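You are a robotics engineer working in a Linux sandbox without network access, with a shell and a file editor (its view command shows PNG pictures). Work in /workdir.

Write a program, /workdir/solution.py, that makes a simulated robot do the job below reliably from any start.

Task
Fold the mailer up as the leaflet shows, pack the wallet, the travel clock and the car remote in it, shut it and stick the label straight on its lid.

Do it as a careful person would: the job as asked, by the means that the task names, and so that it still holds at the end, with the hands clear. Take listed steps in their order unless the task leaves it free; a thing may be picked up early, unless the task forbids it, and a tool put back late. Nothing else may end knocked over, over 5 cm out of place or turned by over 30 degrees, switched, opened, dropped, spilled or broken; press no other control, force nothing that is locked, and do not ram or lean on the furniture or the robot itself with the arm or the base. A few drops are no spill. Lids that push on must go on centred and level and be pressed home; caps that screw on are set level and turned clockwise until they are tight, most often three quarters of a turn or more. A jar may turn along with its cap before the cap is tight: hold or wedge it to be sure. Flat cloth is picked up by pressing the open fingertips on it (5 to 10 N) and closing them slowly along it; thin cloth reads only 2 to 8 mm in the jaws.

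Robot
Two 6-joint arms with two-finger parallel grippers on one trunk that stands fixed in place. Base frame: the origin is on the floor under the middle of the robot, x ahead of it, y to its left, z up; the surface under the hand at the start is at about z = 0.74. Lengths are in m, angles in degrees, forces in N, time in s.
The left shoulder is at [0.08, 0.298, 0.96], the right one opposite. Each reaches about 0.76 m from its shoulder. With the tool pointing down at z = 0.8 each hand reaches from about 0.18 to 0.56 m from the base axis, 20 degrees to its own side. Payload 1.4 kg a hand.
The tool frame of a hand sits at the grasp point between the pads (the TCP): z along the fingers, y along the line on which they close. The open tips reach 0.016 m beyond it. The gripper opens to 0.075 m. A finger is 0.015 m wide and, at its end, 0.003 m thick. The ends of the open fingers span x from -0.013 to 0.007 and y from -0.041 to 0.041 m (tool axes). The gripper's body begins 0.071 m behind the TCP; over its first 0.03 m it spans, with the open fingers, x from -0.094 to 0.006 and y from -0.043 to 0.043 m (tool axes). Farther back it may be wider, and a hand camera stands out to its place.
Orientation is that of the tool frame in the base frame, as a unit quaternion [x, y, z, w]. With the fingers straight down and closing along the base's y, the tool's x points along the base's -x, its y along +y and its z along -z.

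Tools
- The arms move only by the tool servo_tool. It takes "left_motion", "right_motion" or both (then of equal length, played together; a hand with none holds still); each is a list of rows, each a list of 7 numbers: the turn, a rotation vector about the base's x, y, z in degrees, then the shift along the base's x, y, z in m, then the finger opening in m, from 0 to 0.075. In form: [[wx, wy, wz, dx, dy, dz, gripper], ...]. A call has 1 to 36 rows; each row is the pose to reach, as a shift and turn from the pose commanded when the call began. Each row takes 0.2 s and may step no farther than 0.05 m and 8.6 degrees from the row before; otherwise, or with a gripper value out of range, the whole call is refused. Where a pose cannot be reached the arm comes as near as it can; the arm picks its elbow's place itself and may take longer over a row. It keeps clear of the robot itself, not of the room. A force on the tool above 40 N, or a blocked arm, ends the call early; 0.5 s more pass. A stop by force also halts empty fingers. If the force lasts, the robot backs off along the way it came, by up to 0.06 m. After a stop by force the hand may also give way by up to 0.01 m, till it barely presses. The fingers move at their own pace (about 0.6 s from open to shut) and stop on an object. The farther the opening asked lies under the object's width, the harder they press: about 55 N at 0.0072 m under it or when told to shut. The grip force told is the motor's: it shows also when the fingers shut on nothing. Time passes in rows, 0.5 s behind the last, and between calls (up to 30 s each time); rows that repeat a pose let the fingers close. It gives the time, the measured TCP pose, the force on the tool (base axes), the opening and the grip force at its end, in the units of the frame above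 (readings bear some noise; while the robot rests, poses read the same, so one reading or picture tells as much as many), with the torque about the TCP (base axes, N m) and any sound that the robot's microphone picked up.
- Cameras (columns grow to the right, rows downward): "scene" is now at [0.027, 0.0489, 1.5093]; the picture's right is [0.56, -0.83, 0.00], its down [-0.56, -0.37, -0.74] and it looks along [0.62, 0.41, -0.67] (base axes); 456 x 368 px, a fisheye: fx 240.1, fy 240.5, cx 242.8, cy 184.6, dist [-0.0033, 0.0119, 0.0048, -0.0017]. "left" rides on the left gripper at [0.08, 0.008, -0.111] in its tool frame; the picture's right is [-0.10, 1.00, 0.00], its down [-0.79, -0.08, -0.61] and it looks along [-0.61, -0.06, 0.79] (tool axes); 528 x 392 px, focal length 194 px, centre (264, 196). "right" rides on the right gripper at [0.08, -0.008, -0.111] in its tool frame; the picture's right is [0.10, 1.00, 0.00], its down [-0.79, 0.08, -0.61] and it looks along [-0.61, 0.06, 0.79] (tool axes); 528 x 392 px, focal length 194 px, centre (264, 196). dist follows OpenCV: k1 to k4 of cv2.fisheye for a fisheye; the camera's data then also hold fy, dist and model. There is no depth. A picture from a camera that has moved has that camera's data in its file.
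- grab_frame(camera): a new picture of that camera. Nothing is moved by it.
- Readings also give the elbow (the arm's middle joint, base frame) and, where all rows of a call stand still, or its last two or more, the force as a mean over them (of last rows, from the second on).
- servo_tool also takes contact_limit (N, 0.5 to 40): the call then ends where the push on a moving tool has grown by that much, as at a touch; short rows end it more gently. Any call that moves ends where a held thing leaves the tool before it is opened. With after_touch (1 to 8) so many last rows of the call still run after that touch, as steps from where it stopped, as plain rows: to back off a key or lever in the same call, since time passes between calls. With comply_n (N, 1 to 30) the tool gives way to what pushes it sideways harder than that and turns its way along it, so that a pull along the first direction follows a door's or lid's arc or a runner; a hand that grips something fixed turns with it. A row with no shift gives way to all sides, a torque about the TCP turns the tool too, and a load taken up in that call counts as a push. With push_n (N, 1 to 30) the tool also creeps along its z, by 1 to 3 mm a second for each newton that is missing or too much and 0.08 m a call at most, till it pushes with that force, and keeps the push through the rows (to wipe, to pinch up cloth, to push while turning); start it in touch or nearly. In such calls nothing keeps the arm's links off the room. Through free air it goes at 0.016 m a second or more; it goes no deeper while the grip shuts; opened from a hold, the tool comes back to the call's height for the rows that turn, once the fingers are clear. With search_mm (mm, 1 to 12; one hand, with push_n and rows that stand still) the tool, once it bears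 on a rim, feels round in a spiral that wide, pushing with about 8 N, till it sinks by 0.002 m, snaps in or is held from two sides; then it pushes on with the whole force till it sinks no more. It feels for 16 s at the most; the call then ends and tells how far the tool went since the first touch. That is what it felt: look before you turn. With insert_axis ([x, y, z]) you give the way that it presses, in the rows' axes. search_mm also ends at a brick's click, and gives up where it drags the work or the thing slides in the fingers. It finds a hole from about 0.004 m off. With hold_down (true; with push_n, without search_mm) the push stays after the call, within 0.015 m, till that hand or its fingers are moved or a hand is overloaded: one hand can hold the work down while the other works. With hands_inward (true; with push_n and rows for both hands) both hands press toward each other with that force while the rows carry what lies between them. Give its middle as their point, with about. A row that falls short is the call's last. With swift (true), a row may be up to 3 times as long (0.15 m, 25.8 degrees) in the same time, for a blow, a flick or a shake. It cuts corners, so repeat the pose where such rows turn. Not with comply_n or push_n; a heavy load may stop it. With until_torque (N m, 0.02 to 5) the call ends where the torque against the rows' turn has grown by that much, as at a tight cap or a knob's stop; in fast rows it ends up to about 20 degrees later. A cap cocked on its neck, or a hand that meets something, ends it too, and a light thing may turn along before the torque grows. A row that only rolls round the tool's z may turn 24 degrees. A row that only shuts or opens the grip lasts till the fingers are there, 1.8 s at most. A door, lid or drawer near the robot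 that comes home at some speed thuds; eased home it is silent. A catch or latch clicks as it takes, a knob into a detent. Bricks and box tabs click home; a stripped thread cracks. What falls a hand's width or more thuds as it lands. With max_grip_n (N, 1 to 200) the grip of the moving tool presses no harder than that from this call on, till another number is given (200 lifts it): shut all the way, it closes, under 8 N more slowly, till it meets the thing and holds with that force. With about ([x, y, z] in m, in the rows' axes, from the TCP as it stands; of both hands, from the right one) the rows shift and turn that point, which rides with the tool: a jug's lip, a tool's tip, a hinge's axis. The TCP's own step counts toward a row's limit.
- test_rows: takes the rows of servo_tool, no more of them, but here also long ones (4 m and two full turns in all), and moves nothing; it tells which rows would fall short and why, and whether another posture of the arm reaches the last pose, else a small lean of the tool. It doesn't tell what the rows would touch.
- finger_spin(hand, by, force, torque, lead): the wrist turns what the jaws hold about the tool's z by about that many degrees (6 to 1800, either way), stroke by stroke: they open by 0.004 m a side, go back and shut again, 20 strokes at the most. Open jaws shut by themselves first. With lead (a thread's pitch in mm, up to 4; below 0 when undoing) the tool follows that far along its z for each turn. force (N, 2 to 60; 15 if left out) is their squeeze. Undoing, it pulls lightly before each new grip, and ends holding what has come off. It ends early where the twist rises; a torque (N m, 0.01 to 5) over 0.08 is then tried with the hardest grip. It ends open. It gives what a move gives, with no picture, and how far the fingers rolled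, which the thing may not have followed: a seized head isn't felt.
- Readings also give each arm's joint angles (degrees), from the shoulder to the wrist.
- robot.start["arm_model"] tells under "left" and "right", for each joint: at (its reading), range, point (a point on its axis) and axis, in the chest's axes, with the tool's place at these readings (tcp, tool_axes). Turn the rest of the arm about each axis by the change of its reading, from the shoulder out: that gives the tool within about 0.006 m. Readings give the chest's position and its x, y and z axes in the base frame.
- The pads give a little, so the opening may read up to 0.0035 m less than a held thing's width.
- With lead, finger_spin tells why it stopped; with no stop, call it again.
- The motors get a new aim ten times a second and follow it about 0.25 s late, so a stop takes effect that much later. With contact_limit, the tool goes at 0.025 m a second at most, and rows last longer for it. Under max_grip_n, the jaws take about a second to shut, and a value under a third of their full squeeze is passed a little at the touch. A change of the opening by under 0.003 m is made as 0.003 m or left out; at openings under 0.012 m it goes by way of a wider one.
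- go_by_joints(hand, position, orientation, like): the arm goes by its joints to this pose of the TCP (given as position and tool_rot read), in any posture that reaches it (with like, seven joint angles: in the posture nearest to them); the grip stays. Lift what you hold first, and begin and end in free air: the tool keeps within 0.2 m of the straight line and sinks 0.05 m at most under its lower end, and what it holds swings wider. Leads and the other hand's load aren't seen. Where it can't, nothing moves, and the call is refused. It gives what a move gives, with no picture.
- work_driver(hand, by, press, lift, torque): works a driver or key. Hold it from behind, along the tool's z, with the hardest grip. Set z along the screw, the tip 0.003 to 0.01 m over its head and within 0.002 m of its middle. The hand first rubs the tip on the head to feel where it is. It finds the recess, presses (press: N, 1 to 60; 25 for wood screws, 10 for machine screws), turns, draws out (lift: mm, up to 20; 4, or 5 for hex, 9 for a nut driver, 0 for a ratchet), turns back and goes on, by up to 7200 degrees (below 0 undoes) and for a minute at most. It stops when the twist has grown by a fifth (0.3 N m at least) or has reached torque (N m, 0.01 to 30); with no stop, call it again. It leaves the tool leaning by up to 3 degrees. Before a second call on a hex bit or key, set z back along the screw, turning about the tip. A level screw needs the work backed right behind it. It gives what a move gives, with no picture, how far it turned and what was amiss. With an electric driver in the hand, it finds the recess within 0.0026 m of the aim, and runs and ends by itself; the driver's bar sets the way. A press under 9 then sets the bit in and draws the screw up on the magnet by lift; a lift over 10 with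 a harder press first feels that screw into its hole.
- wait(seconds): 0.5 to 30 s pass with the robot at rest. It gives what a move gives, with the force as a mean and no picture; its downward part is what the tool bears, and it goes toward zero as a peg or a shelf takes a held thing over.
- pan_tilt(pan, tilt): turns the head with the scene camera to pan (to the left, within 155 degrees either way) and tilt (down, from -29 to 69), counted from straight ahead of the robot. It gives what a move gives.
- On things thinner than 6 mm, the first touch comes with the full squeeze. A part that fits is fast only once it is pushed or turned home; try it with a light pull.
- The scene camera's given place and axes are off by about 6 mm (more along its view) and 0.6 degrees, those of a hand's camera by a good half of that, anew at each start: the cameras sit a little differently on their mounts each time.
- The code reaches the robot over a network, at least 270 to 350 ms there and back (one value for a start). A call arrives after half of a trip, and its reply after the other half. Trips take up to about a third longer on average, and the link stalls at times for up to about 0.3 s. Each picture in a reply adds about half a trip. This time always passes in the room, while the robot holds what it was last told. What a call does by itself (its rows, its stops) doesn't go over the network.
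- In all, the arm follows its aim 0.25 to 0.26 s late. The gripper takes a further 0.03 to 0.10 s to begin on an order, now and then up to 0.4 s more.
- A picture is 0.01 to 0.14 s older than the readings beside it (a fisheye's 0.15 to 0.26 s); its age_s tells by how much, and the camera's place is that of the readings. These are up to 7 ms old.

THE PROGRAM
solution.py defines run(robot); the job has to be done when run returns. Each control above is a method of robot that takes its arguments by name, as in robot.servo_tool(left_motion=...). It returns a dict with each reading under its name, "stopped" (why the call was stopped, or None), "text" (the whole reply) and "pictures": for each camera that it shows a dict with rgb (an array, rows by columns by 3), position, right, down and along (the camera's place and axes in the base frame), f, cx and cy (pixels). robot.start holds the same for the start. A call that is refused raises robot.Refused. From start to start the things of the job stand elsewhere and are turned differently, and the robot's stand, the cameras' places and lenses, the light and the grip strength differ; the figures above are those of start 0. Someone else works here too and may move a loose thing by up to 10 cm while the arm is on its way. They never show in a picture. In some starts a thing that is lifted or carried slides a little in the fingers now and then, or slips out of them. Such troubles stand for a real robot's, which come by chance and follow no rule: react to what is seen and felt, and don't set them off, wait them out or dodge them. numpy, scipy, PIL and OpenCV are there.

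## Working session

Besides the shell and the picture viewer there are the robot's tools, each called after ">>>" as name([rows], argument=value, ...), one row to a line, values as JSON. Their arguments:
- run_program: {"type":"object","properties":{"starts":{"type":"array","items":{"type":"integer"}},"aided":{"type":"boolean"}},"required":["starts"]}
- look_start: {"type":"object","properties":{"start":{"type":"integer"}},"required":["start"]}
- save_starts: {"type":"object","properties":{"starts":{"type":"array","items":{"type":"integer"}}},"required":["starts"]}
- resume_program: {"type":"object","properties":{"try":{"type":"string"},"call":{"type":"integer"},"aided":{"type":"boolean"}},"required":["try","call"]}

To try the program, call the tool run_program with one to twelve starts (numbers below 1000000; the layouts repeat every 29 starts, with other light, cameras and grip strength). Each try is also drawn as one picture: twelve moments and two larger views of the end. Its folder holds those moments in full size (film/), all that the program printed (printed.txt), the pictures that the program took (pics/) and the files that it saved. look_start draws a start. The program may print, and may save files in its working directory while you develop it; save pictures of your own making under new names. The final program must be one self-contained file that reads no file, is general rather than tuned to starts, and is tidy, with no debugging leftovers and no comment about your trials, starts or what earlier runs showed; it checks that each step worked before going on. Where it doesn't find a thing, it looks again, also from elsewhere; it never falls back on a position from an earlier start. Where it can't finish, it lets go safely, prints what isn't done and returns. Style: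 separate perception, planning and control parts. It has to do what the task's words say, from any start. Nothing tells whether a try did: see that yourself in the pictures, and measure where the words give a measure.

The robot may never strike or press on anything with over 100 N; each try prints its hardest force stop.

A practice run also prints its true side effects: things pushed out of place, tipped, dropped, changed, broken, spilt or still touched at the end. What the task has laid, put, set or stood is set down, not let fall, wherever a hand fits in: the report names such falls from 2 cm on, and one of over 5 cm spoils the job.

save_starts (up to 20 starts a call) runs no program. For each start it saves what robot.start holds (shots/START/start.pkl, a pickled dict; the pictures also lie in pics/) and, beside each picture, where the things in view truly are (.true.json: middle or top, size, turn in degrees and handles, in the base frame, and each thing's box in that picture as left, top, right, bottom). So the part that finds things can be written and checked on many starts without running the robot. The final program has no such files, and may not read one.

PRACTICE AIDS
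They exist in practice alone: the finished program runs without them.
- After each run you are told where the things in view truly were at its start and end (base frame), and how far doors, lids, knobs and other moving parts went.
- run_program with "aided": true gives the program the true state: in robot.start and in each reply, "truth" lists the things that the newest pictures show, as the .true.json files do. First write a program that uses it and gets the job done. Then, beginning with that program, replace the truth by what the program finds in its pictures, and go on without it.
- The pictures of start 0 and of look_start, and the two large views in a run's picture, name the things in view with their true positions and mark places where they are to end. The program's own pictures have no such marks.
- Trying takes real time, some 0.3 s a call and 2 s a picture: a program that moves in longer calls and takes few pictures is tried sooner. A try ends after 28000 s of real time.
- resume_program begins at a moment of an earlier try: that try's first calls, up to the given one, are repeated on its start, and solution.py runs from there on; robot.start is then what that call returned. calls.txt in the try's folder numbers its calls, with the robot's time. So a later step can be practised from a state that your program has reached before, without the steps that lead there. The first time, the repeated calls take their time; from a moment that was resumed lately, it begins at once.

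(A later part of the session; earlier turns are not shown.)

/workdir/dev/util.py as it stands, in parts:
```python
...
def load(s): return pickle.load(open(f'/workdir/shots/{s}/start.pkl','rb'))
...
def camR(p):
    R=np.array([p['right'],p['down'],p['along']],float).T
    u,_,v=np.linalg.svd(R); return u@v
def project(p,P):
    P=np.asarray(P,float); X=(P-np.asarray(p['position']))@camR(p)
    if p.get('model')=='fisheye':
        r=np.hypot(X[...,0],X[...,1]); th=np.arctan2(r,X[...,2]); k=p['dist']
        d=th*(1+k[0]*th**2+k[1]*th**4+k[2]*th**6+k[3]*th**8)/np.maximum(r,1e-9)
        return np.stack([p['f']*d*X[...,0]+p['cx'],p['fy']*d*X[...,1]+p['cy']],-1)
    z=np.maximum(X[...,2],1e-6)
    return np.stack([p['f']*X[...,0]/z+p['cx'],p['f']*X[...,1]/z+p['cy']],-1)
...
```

View /workdir/runs/003_start2/film.png

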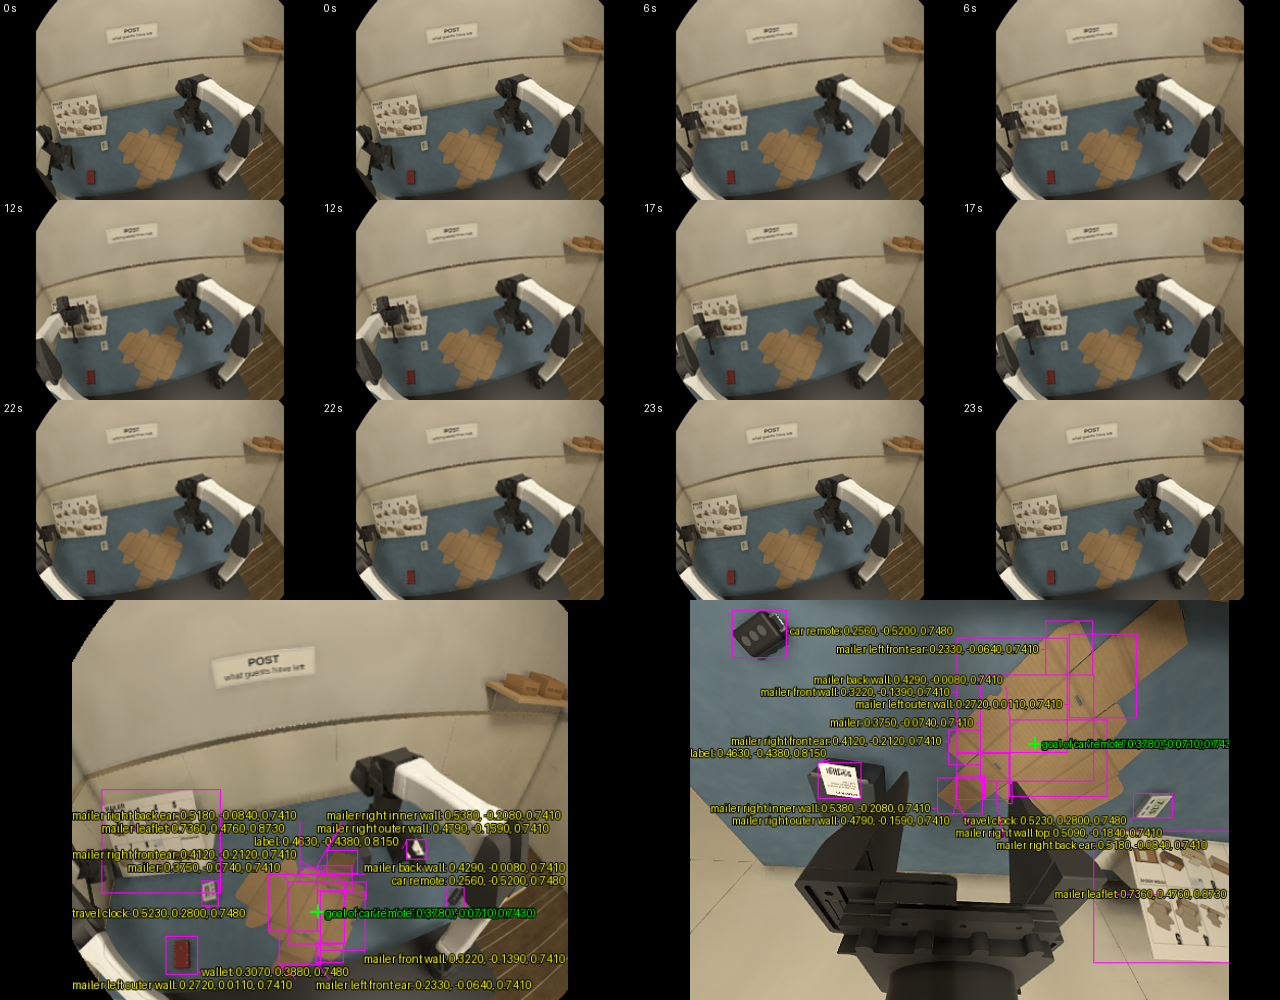

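```bash
cd /workdir; python3 -c "
from PIL import Image
n=['003','007','010','014','017','021','024','028']
W=Image.new('RGB',(528*4,392*2))
for i,k in enumerate(n):
    W.paste(Image.open(f'runs/003_start2/pics/{k}_left.png').rotate(180),(528*(i%4),392*(i//4)))
W.save('v/a.png')"
```

```text
(no output)
```

View /workdir/v/a.png

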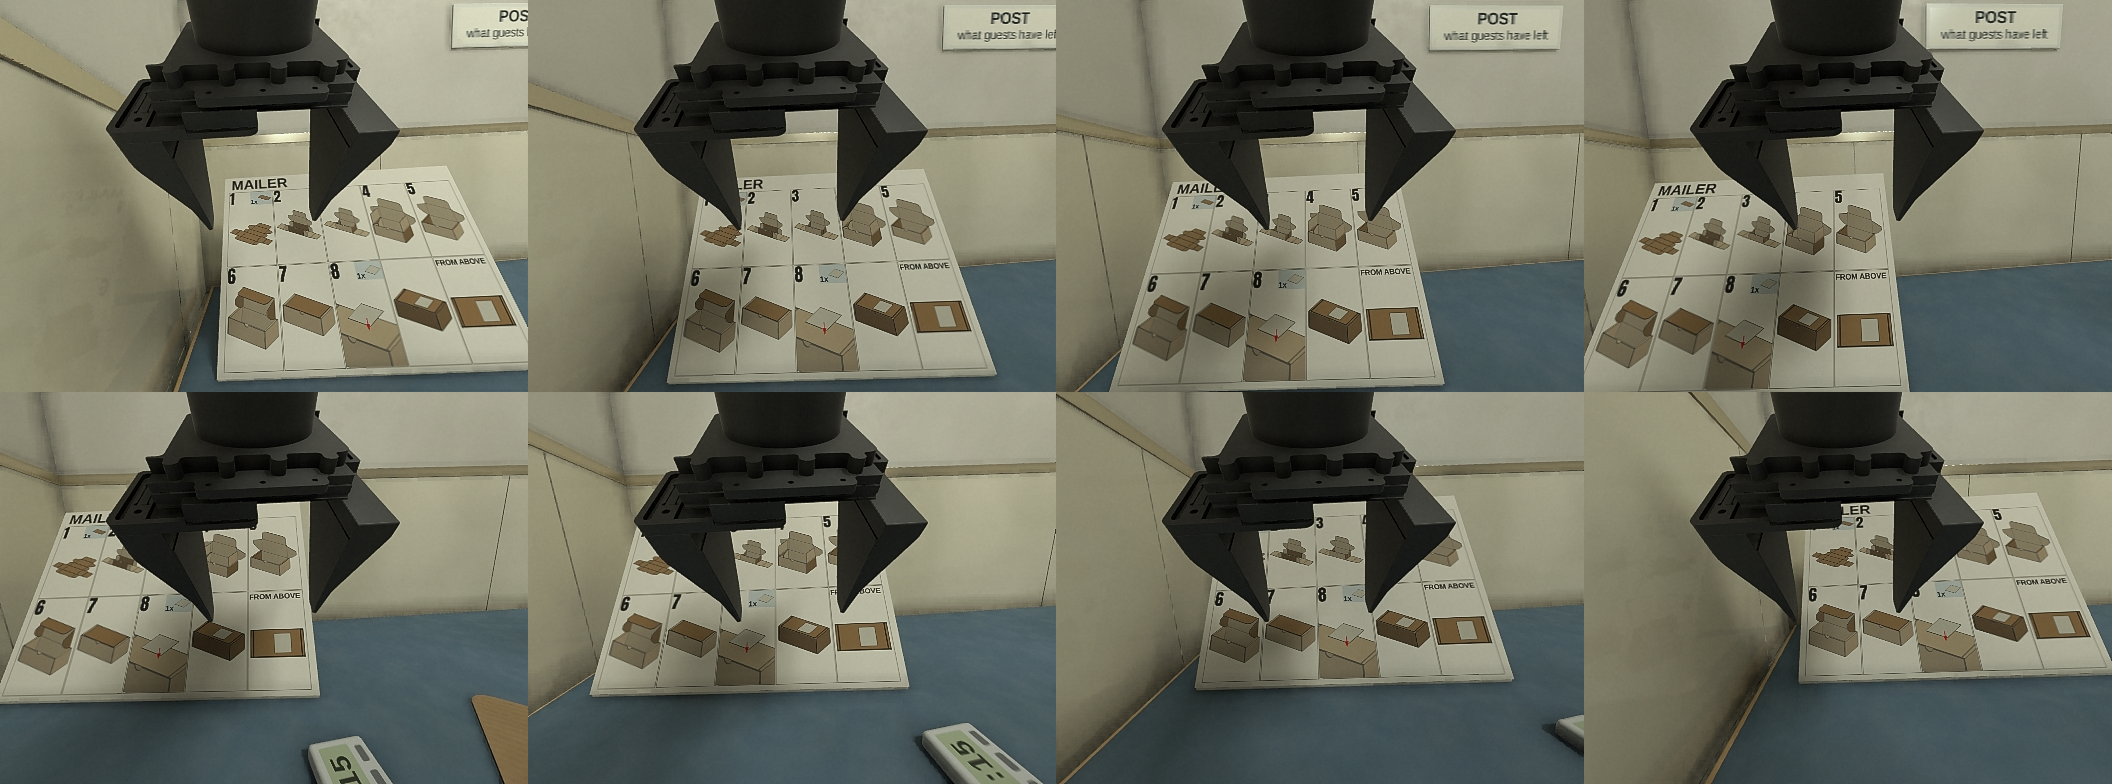

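```bash
cd /workdir; python3 -c "
from PIL import Image
a=Image.open('runs/003_start2/pics/003_left.png').rotate(180).crop((215,165,528,385)).resize((313*5,220*5),Image.LANCZOS)
a.save('v/a.png')
a=Image.open('runs/003_start2/pics/014_left.png').rotate(180).crop((0,165,330,392)).resize((330*5,227*5),Image.LANCZOS)
a.save('v/b.png')"
```

```text
(no output)
```

View /workdir/v/b.png

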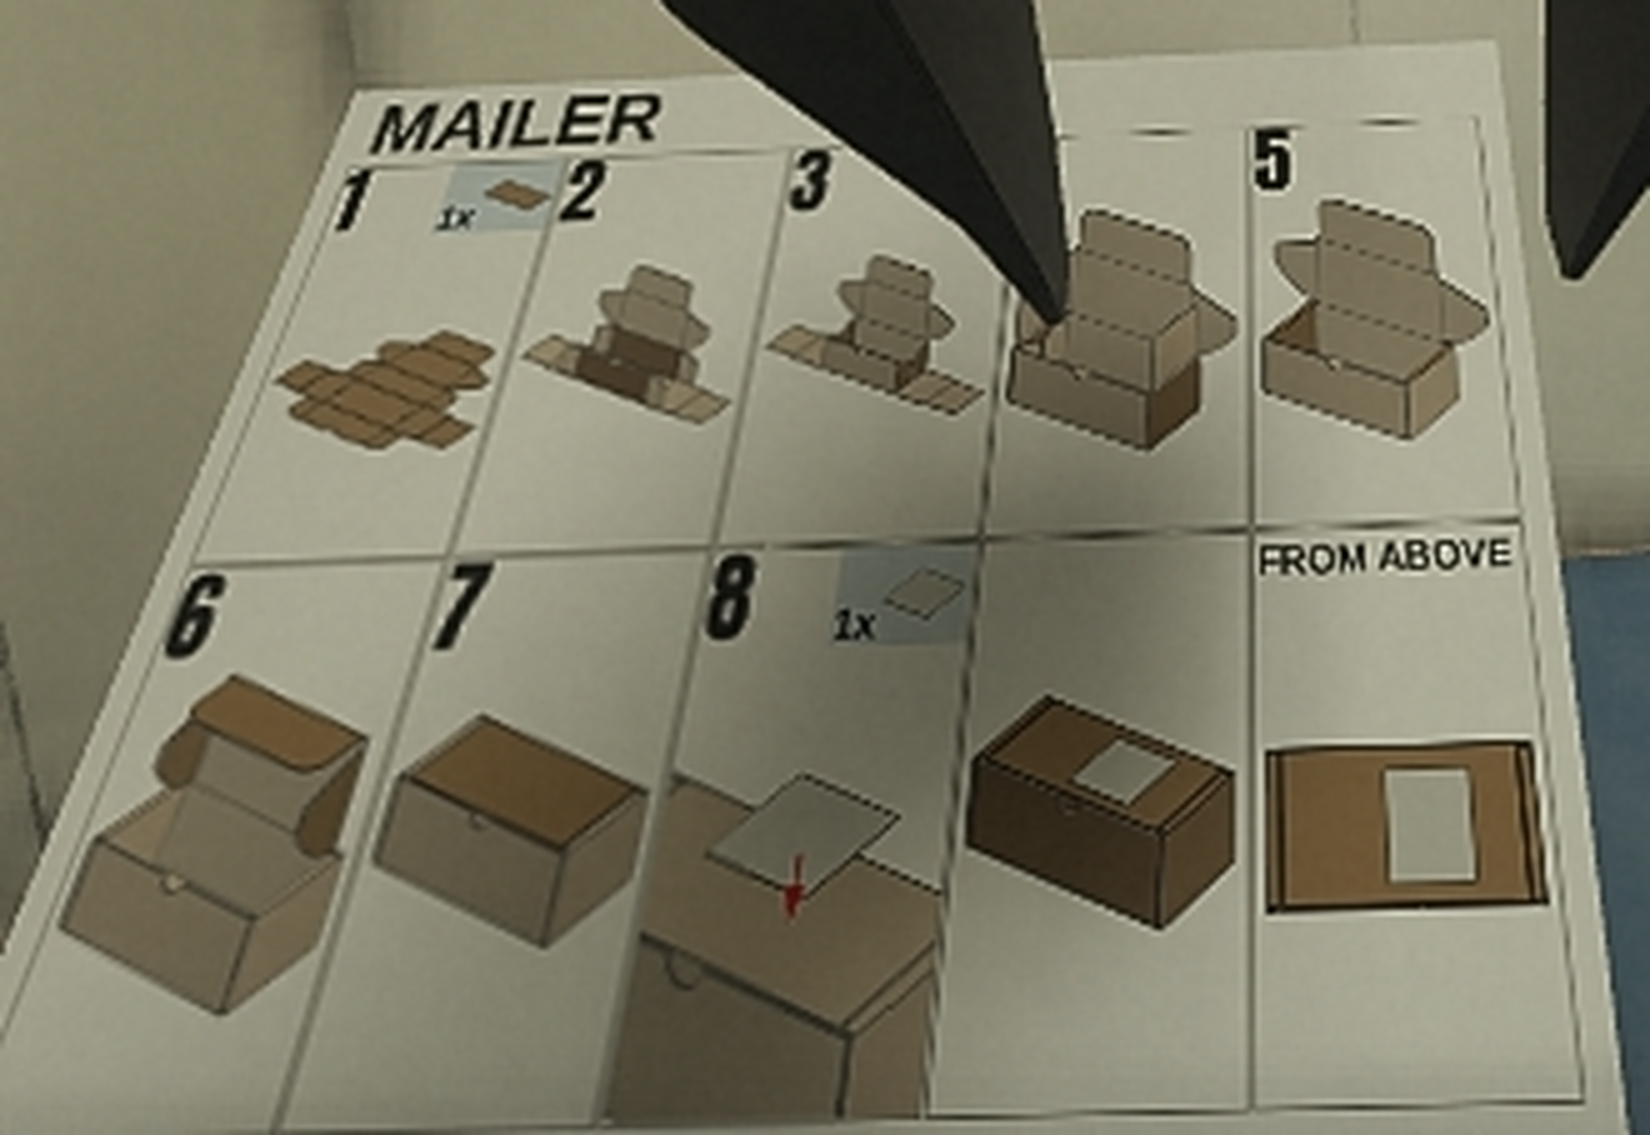

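```bash
cd /workdir; cat > dev/kin.py <<'EOF'
import numpy as np
from scipy.spatial.transform import Rotation as Rot
SIDE={'left':1,'right':-1}
def rx(a): c,s=np.cos(a),np.sin(a); return np.array([[1,0,0],[0,c,-s],[0,s,c]])
def ry(a): c,s=np.cos(a),np.sin(a); return np.array([[c,0,s],[0,1,0],[-s,0,c]])
def rz(a): c,s=np.cos(a),np.sin(a); return np.array([[c,-s,0],[s,c,0],[0,0,1]])
D=np.radians
UP=0.264; FORE=np.array([-0.06,0,0.245]); WR=0.074; TOOL=np.array([0.0443,0,0.1662])
LO=D([-148,-88,2,-88,-88,-118]); HI=D([148,118,175,88,88,118])
def joints(hand,q):
    s=SIDE[hand]; return D([-s*q[0],q[1],q[3],q[4],-s*(q[5]-90),-s*q[6]])
def chain(hand,a):
    R=rz(a[0]); p0=np.array([0.06,0.3*SIDE[hand],0.96]); P=[p0]; A=[R[:,2]]
    p=p0+R@[0.02,0,0]; P.append(p); A.append(R[:,1]); R=R@ry(a[1])
    p=p+R@[0,0,UP]; P.append(p); A.append(R[:,1]); R=R@ry(a[2])
    p=p+R@FORE; P.append(p); A.append(R[:,1]); R=R@ry(a[3])
    p=p+R@[0,0,WR]; P.append(p); A.append(R[:,0]); R=R@rx(a[4])
    P.append(p); A.append(R[:,2]); R=R@rz(a[5])
    return p+R@TOOL,R,np.array(P),np.array(A)
def fk(hand,a): return chain(hand,a)[:2]
def ik(hand,p,R):
    w=np.asarray(p)-R@TOOL-[0.06,0.3*SIDE[hand],0.96]
    a0=np.arctan2(w[1],w[0]); M=rz(-a0)@R
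    a4=-np.arcsin(np.clip(M[1,2],-1,1)); th=np.arctan2(M[0,2],M[2,2])%(2*np.pi); a5=np.arctan2(M[1,0],M[1,1])
    u=np.hypot(w[0],w[1])-0.02-WR*np.sin(th); v=w[2]-WR*np.cos(th)
    L=np.linalg.norm(FORE); d=np.hypot(u,v); c=(d*d-UP*UP-L*L)/(2*UP*L)
    e=np.arccos(np.clip(c,-1,1)); a1=np.arctan2(u,v)-np.arctan2(L*np.sin(e),UP+L*np.cos(e)); a2=e+np.arctan2(0.06,0.245)
    a=np.array([a0,a1,a2,th-a1-a2,a4,a5])
    margin=min(np.min(a-LO),np.min(HI-a),(UP+L-d)*10)
    return a,margin
DOWN=np.diag([-1.,1,-1])
EOF
python3 - <<'EOF'
import sys; sys.path.insert(0,'dev')
from util import *; from kin import *
for s in range(0,29,3):
    d=load(s)
    for h in SIDE:
        a=joints(h,d['arm_model'][h]['at']); p,R=fk(h,a); Rr=Rot.from_quat(d[h+'_tool_rot']).as_matrix()
        c=d['pictures'][h]; 
        print(s,h,((p-d[h+'_position'])*1000).round(1),Rot.from_matrix(R@Rr.T).as_rotvec(degrees=True).round(2),np.degrees(ik(h,p,R)[0]-a).round(2).max(), ((c['position']-p)@R*1000).round(1), Rot.from_matrix(R.T@camR(c)).as_rotvec(degrees=True).round(2))
print(np.array(fk('left',joints('left',[-37.6, 53.7, 0.0, 53.5, 39.0, 67.2, -30.4]))[0]),[0.5494, 0.6218, 0.8839])
EOF
```

```text
0 left [-0.3 -0.   0.1] [ 0.04 -0.06  0.01] -0.0 [  80.5    7.6 -111.5] [-28.41 -31.39  91.71]
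0 right [-0.2  0.2  0.1] [ 0.03 -0.07  0.03] 0.0 [  80.5   -6.1 -111.6] [-30.54 -27.78  81.06]
3 left [-0.2  0.   0.1] [ 0.01 -0.03  0.03] -0.0 [  80.1    7.5 -111.3] [-28.54 -31.32  91.64]
3 right [-0.2 -0.1  0.1] [-0.   -0.04  0.03] -0.0 [  80.9   -7.2 -111.4] [-30.66 -27.68  80.97]
6 left [-0.2  0.1  0.2] [ 0.08 -0.06 -0.02] -0.0 [  79.9    7.2 -111.4] [-28.57 -31.44  91.7 ]
6 right [-0.4 -0.1  0. ] [-0.06 -0.01  0.06] -0.0 [  81.6   -7.1 -111.7] [-30.67 -27.77  81.05]
9 left [-0.5 -0.   0.1] [-0.02 -0.05 -0.  ] 0.0 [  80.4    7.9 -111.3] [-28.44 -31.35  91.8 ]
9 right [-0.2  0.1  0.2] [-0.09 -0.05  0.1 ] 0.0 [  79.4   -7.2 -111.4] [-30.57 -27.7   81.14]
12 left [-0.2 -0.1  0. ] [ 0.04 -0.04 -0.04] 0.0 [  79.8    8.4 -111.3] [-28.45 -31.32  91.75]
12 right [-0.2 -0.   0.1] [-0.03 -0.01  0.06] 0.0 [  79.    -9.1 -111.5] [-30.58 -27.71  81.09]
15 left [-0.5  0.1  0. ] [ 0.07 -0.02  0.04] -0.0 [  82.9    8.1 -109.5] [-28.46 -31.25  91.72]
15 right [-0.3  0.1  0.1] [ 0.04  0.08 -0.02] 0.0 [  79.5   -6.8 -111.5] [-30.57 -27.61  81.07]
18 left [-0.4  0.1 -0.1] [ 0.01 -0.07 -0.05] 0.0 [  80.4    7.8 -111.5] [-28.4  -31.42  91.79]
18 right [-0.4  0.2  0.1] [-0.01 -0.02  0.02] 0.0 [  80.3   -6.7 -111.5] [-30.54 -27.79  81.11]
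21 left [-0.4  0.2  0.1] [-0.01 -0.08 -0.04] 0.0 [  80.3    7.7 -111.3] [-28.42 -31.34  91.75]
21 right [-0.4  0.2  0. ] [0.1  0.06 0.02] 0.0 [  80.1   -6.9 -111.3] [-30.55 -27.72  81.1 ]
24 left [-0.2  0.3  0.3] [-0.09 -0.07 -0.03] -0.0 [  80.6    8.2 -111.5] [-28.5  -31.36  91.85]
24 right [-0.1  0.2  0. ] [-0.06 -0.05  0.03] -0.0 [  78.9   -7.3 -111.6] [-30.61 -27.7   81.16]
27 left [-0.4  0.1  0.1] [0.01 0.01 0.01] 0.0 [  79.8    7.5 -111.3] [-28.52 -31.34  91.76]
27 right [-0.1  0.   0.2] [-0.04  0.04  0.02] 0.0 [  81.9   -7.8 -111.6] [-30.63 -27.7   81.11]
[0.54940823 0.62168873 0.88387419] [0.5494, 0.6218, 0.8839]
```

```bash
cd /workdir; cat > dev/harness.py <<'EOF'
import numpy as np, pickle, time, traceback
from scipy.spatial.transform import Rotation as Rot
from kin import *
class Rec:
    def __init__(s,robot):
        s.r=robot; s.start=robot.start; s.Refused=robot.Refused; s.log=[('start',{},robot.start)]
    def __getattr__(s,n):
        f=getattr(s.r,n)
        def g(**k):
            r=f(**k); s.log.append((n,k,r)); return r
        return g
    def dump(s): pickle.dump(s.log,open('log.pkl','wb'))
def rv(R): return Rot.from_matrix(R).as_rotvec()
def mat(v): return Rot.from_rotvec(v).as_matrix()
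def orient(tilt,az,yaw):
    """tool down, turned by yaw about the vertical, then tipped by tilt so that the tips point toward azimuth az"""
    ax=np.array([np.sin(D(az)),-np.cos(D(az)),0]); return mat(ax*D(tilt))@rz(D(yaw))@DOWN
EOF
cat > solution.py <<'EOF'
import sys; sys.path.insert(0,'/workdir/dev')
from harness import *
def run(robot):
    robot=Rec(robot); t0=time.time()
    s=robot.start
    cmd={h:[np.array(s[h+'_position']),Rot.from_quat(s[h+'_tool_rot']).as_matrix()] for h in SIDE}
    def go(h,p,R,g=0.075):
        a0=ik(h,*cmd[h])[0]; a1=ik(h,p,R)[0]
        for n in range(2,34):
            P=[fk(h,a0+(a1-a0)*i/n) for i in range(n+1)]
            if all(np.linalg.norm(P[i][0]-P[i+1][0])<0.04 and np.linalg.norm(rv(P[i][1]@P[i+1][1].T))<D(8) for i in range(n)): break
        rows=[list(np.degrees(rv(Ri@cmd[h][1].T)))+list(pi-cmd[h][0])+[g] for pi,Ri in P[1:]]
        rows+=[rows[-1]]*2
        r=robot.servo_tool(**{h+'_motion':rows}); cmd[h]=[np.array(p),R]
        print(h,np.round(p,3),((r[h+'_position']-cmd[h][0])*1000).round(1),np.degrees(joints(h,r[h+'_joint angles'])-a1).round(1),r[h+'_mean force'],r['stopped'])
        return r
    rng=np.random.default_rng(1)
    for h in SIDE: go(h,[0.2,0.5*SIDE[h],1.0],orient(0,0,50*SIDE[h]))
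    robot.pan_tilt(pan=0,tilt=62); robot.grab_frame(camera='scene')
    for h in SIDE:
        k=0
        go(h,[0.35,0.1*SIDE[h],0.95],DOWN)
        while k<30:
            p=np.array([rng.uniform(0.25,0.55),rng.uniform(-0.15,0.2)*SIDE[h],rng.uniform(0.86,1.0)])
            R=orient(rng.uniform(0,45),rng.uniform(-180,180),rng.uniform(-130,50)*SIDE[h])
            a,m=ik(h,p,R)
            if m<0.1: continue
            c=p+R@[0.08,0,-0.111]; v=R@[-0.3,0,0.95]; q=c+v*(0.74-c[2])/v[2]
            if np.hypot(q[0]-0.44,q[1])>0.1 or c[2]<0.92: continue
            go(h,p,R,g=0.075 if k%2==0 else 0.0); robot.grab_frame(camera=h); k+=1
        go(h,[0.35,0.1*SIDE[h],0.95],DOWN)
        go(h,[0.2,0.5*SIDE[h],1.0],orient(0,0,50*SIDE[h]))
    robot.dump(); print(time.time()-t0)
EOF
```

```text
(no output)
```

>>> run_program(starts=[11])

```text
start 11: the program ran to its end; ended at 251 s after 130 calls; force stops 0; side effects: none; picture: runs/004_start11/film.png
truly, at the start (base frame, m): mailer middle [0.388, 0.004, 0.741], turned -81.0 degrees; wallet middle [0.401, 0.49, 0.748], turned 153.0 degrees; mailer inside top [0.392, 0.005, 0.743], turned -81.0 degrees; travel clock middle [0.325, 0.33, 0.748], turned 50.0 degrees; car remote middle [0.535, -0.195, 0.748], turned 34.0 degrees; label middle [0.376, -0.354, 0.815], turned -106.0 degrees; mailer left inner wall middle [0.355, 0.213, 0.741], turned to -0.0 degrees (shut 90.0, open 0.0); mailer left wall top middle [0.361, 0.175, 0.741], turned to -0.0 degrees (shut 90.0, open 0.0); mailer left outer wall middle [0.367, 0.137, 0.741], turned to -0.0 degrees (shut 90.0, open 0.0); label feeder middle [0.422, -0.367, 0.777], turned -106.0 degrees; mailer left back ear middle [0.451, 0.133,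 0.741], turned to 0.0 degrees (shut 90.0, open 0.0); mailer left front ear middle [0.288, 0.107, 0.741], turned to -0.0 degrees (shut 90.0, open 0.0); mailer left lid wing middle [0.534, 0.142, 0.741], turned to 0.0 degrees (shut 90.0, open 0.0); mailer back wall middle [0.471, 0.018, 0.741], turned to -0.0 degrees (shut 90.0, open 0.0); mailer front wall middle [0.305, -0.009, 0.741], turned to 0.0 degrees (shut 90.0, open 0.0); mailer lid middle [0.553, 0.031, 0.741], turned to -0.0 degrees (shut 90.0, open 0.0)
truly, at the end (base frame, m): mailer middle [0.388, 0.004, 0.741], turned -81.0 degrees; wallet middle [0.401, 0.49, 0.748], turned 153.0 degrees; mailer inside top [0.392, 0.005, 0.743], turned -81.0 degrees; travel clock middle [0.325, 0.33, 0.748], turned 50.0 degrees; car remote middle [0.535, -0.195, 0.748], turned 34.0 degrees; label middle [0.376, -0.354, 0.815], turned -106.0 degrees; label feeder middle [0.422, -0.367, 0.777], turned -106.0 degrees; mailer left inner wall middle [0.355, 0.213, 0.741], turned to -0.0 degrees (shut 90.0, open 0.0); mailer right inner wall middle [0.421, -0.204, 0.741], turned to -0.0 degrees (shut 90.0, open 0.0); mailer left wall top middle [0.361, 0.175, 0.741], turned to -0.0 degrees (shut 90.0, open 0.0)
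truly, parts that move: mailer left inner wall turns from 90 (shut) to 0 (open) degrees: -0 at the start, -0 to -0 on the way, -0 at the end; mailer left wall top turns from 90 (shut) to 0 (open) degrees: -0 at the start, -0 to -0 on the way, -0 at the end; mailer left outer wall turns from 90 (shut) to 0 (open) degrees: -0 at the start, -0 to -0 on the way, -0 at the end; mailer left back ear turns from 90 (shut) to 0 (open) degrees: 0 at the start, 0 to 0 on the way, 0 at the end; mailer left front ear turns from 90 (shut) to 0 (open) degrees: -0 at the start, -0 to -0 on the way, -0 at the end; mailer left lid wing turns from 90 (shut) to 0 (open) degrees: 0 at the start, 0 to 0 on the way, 0 at the end; mailer back wall turns from 90 (shut) to 0 (open) degrees: -0 at the start, -0 to -0 on the way, -0 at the end; mailer front wall turns from 90 (shut) to 0 (open) degrees: 0 at the start, 0 to 0 on the way, 0 at the end
.34, -0.86] None
right [0.348 0.015 0.866] [ 1.4 -2.4  1.9] [-0.4 -0.6  0.5 -0.2  0.   0.2] [-0.65, -1.72, 0.66] None
right [ 0.42  -0.131  0.934] [-1.2 -0.4 -1. ] [ 0.1 -0.6  1.  -0.7  0.4  0.1] [-3.3, -0.51, -0.55] None
right [ 0.396 -0.164  0.971] [ 0.5  0.5 -2. ] [ 0.   0.1  0.3 -0.5 -0.1  0.2] [3.45, -0.02, 0.56] None
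right [0.353 0.034 0.903] [-0.3 -0.7  1.2] [-0.1 -0.5  0.6 -0.2 -0.  -0.1] [-1.54, -2.72, -0.67] None
right [ 0.492 -0.106  0.967] [ 0.5 -2.2  3.4] [-0.2 -0.5  0.1  0.1  0.2 -0. ] [-4.91, -2.08, -1.38] None
right [ 0.308 -0.026  0.878] [-0.5 -0.3 -1.3] [ 0.   0.2  0.  -0.  -0.1 -0. ] [2.17, 2.13, -0.11] None
right [ 0.339 -0.015  0.943] [-0.7 -0.2 -1.1] [ 0.1 -0.3  0.6 -0.5  0.1  0.2] [-1.56, -2.65, -1.19] None
right [ 0.284 -0.031  0.923] [ 0.8  0.9 -2.4] [-0.   0.5 -0.  -0.2 -0.2 -0.2] [1.3, 1.98, -0.02] None
right [0.378 0.002 0.895] [-0.5  0.8  2. ] [ 0.2 -0.2  0.1 -0.   0.3  0.3] [-0.31, 0.26, 0.49] None
right [ 0.303 -0.072  0.876] [-0.5  1.2 -1.2] [ 0.3  0.2 -0.  -0.1  0.2  0.1] [1.79, 1.83, -0.48] None
right [ 0.302 -0.047  0.945] [ 0.1 -0.1 -1.5] [ 0.  -0.2  0.6 -0.6  0.   0.2] [-1.01, -2.7, -0.67] None
right [ 0.457 -0.077  0.881] [-1.3  2.6  1.2] [ 0.4 -0.1 -0.  -0.  -0.   0. ] [-3.01, -1.14, -0.47] None
right [ 0.457 -0.014  0.912] [-1.2  1.1  1.2] [ 0.1 -0.4  0.5 -0.2 -0.2 -0.1] [-4.19, -3.35, -0.85] None
right [ 0.39  -0.034  0.942] [-0.3 -0.5 -3.3] [ 0.1  0.2  0.5 -0.3  0.3 -0.1] [1.41, 0.76, -0.4] None
right [ 0.36  -0.045  0.861] [-1.3 -1.3 -2.5] [-0.   0.1  0.5 -0.3  0.   0.2] [3.36, 2.63, -0.16] None
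right [ 0.331 -0.029  0.983] [-0.2 -0.  -0.9] [ 0.1  0.1 -0.1  0.1  0.1 -0. ] [2.13, 2.18, 0.98] None
right [ 0.438 -0.025  0.889] [ 0.4 -1.2  0.7] [-0.3 -0.3  0.2  0.  -0.2 -0.1] [-2.66, -3.54, -0.36] None
right [ 0.271 -0.193  0.96 ] [-2.3 -0.7 -0.7] [ 0.1 -0.4  0.1  0.5  0.4 -0.3] [1.49, 0.49, 0.75] None
right [ 0.445 -0.095  0.905] [ 0.9 -0.2  0.6] [-0.2 -0.2  0.3 -0.4 -0.1 -0.1] [-4.58, -2.51, -1.0] None
right [ 0.421 -0.026  0.86 ] [-0.6  1.3  1.9] [ 0.1 -0.3  0.1 -0.  -0.2  0.3] [-1.75, -0.98, 0.32] None
right [ 0.426 -0.037  0.865] [-0.6  0.2 -3.2] [ 0.1  0.5 -0.   0.1  0.2 -0.2] [1.9, 1.34, -0.37] None
right [ 0.356 -0.09   0.993] [-0.1  3.  -1.3] [ 0.3 -0.   0.4 -0.7 -0.2 -0.1] [1.74, 1.18, 0.53] None
right [ 0.35 -0.1   0.95] [-1.3  0.7  0. ] [ 0.3 -0.5  0.7 -0.5  0.1 -0.1] [0.08, 0.16, -0.27] None
right [ 0.2 -0.5  1. ] [-0.9 -1.  -1.3] [-0.2 -0.   0.2 -0.2  0.1 -0.4] [1.2, -1.63, 0.28] None
138.00536036491394
```

```bash
cd /workdir; cat > dev/view.py <<'EOF'
import pickle, numpy as np, cv2, glob, sys
def runlog(n):
    d=sorted(glob.glob(f'/workdir/runs/{int(n):03d}_*'))[0]
    return pickle.load(open(d+'/log.pkl','rb'))
def pics(log):
    """(call index, camera, picture, last readings)"""
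    out=[]; last=log[0][2]
    for i,(n,k,r) in enumerate(log):
        if 'left_position' in r: last=r
        for c,p in r.get('pictures',{}).items(): out.append((i,c,p,last))
    return out
def sheet(ims,path,cols=4,scale=1.0,labels=None):
    ims=[cv2.resize(np.ascontiguousarray(i),None,fx=scale,fy=scale,interpolation=cv2.INTER_AREA if scale<1 else cv2.INTER_CUBIC) for i in ims]
    h=max(i.shape[0] for i in ims); w=max(i.shape[1] for i in ims); rows=(len(ims)+cols-1)//cols
    W=np.zeros((rows*h,min(cols,len(ims))*w,3),np.uint8)
    for k,i in enumerate(ims):
        if i.ndim==2: i=np.dstack([i]*3)
        i=i.copy()
        if labels is not None: cv2.putText(i,str(labels[k]),(4,16),0,0.5,(255,255,0),1,cv2.LINE_AA)
        W[k//cols*h:k//cols*h+i.shape[0],k%cols*w:k%cols*w+i.shape[1]]=i
    cv2.imwrite(path,W[...,::-1])
EOF
python3 - <<'EOF'
import sys; sys.path.insert(0,'dev')
from view import *
P=pics(runlog(4))[3:]
sheet([p[2]['rgb'] for p in P[:12]],'v/a.png',4,0.9,[p[0] for p in P[:12]])
EOF
```

```text
(no output)
```

View /workdir/v/a.png

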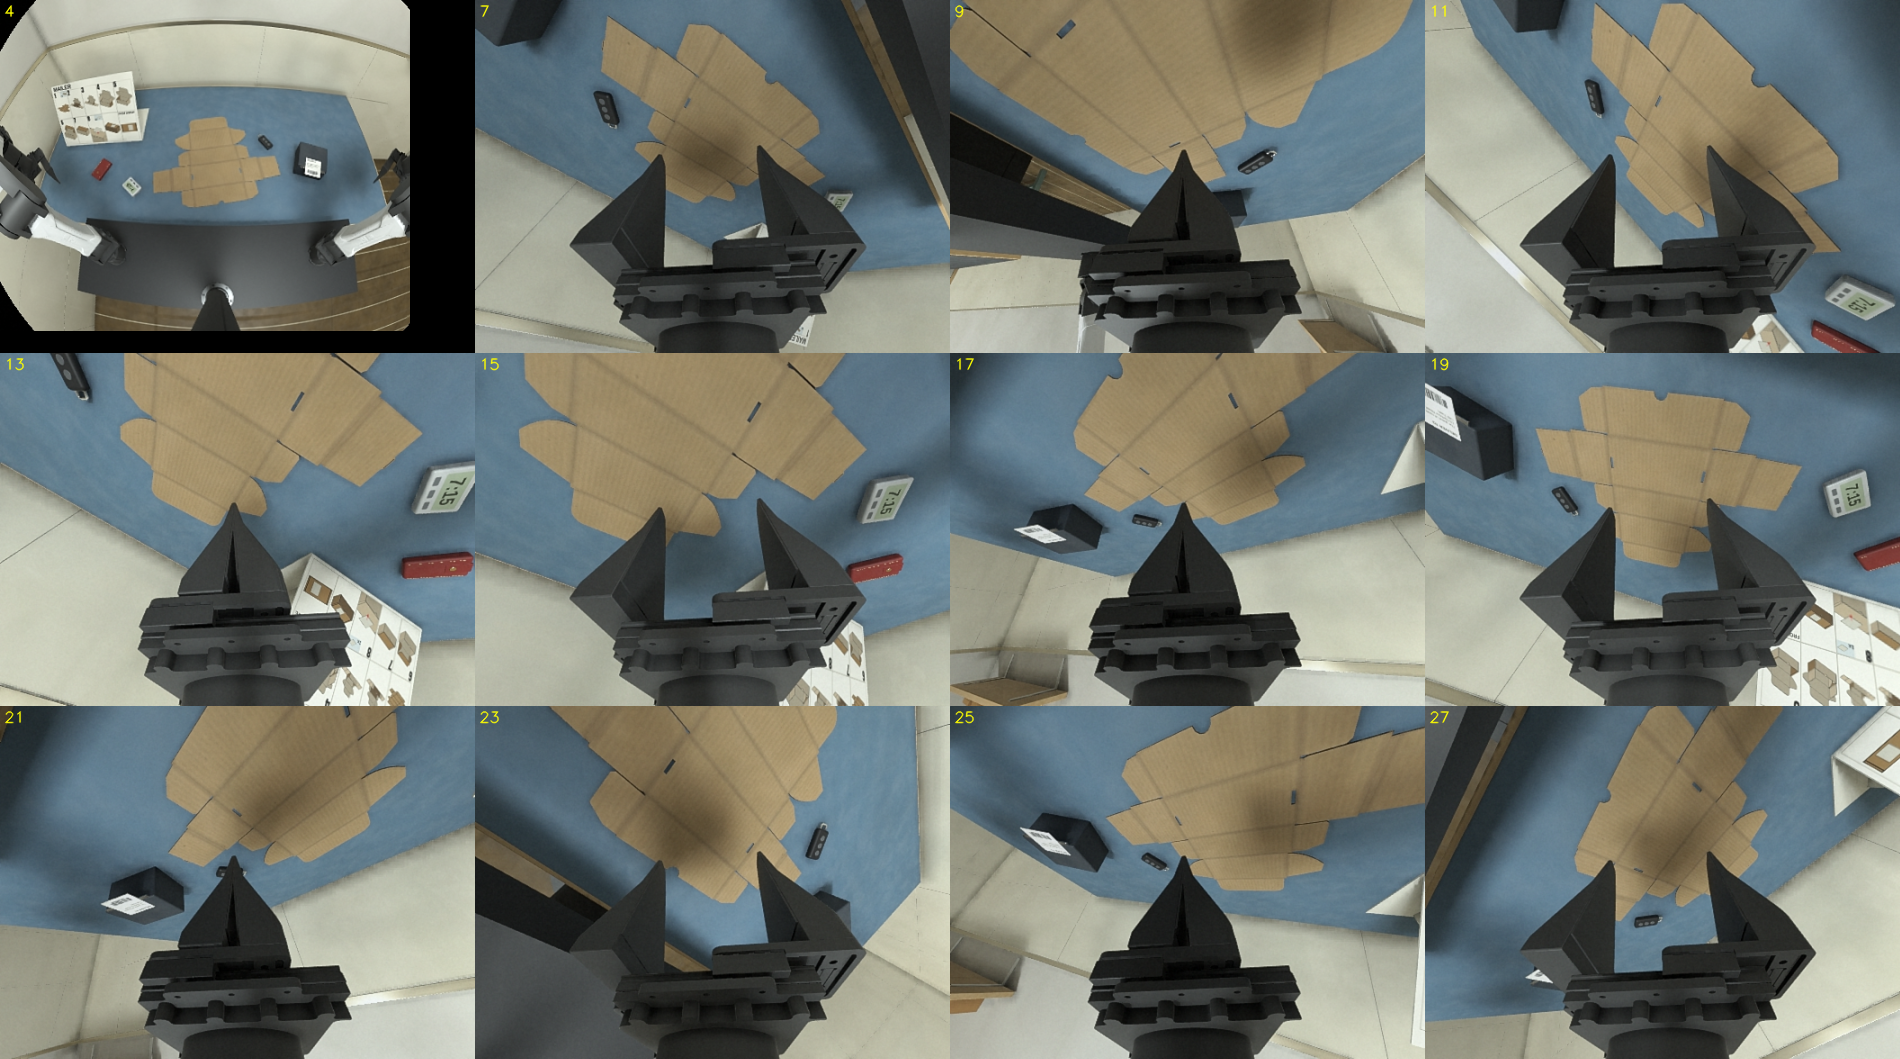

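```bash
cd /workdir; python3 - <<'EOF'
import sys; sys.path.insert(0,'dev')
from view import *; from util import *; from kin import *
P=pics(runlog(4))[3:]
def rect(p,c=(0.388,0.004),yaw=-80.7,res=0.0005):
    xs=np.arange(-0.27,0.27,res); ys=np.arange(0.30,-0.14,-res)
    X,Y=np.meshgrid(xs,ys); W=np.stack([X,Y,0*X+0.743],-1)@rz(D(yaw)).T+[c[0],c[1],0]
    uv=project(p,W).astype(np.float32); return cv2.remap(p['rgb'],uv[...,0],uv[...,1],cv2.INTER_CUBIC)
sheet([rect(p[2]) for p in P[0:1]+P[1:61:4]],'v/a.png',4,0.42,[p[0] for p in P[0:1]+P[1:61:4]])
EOF
```

```text
(no output)
```

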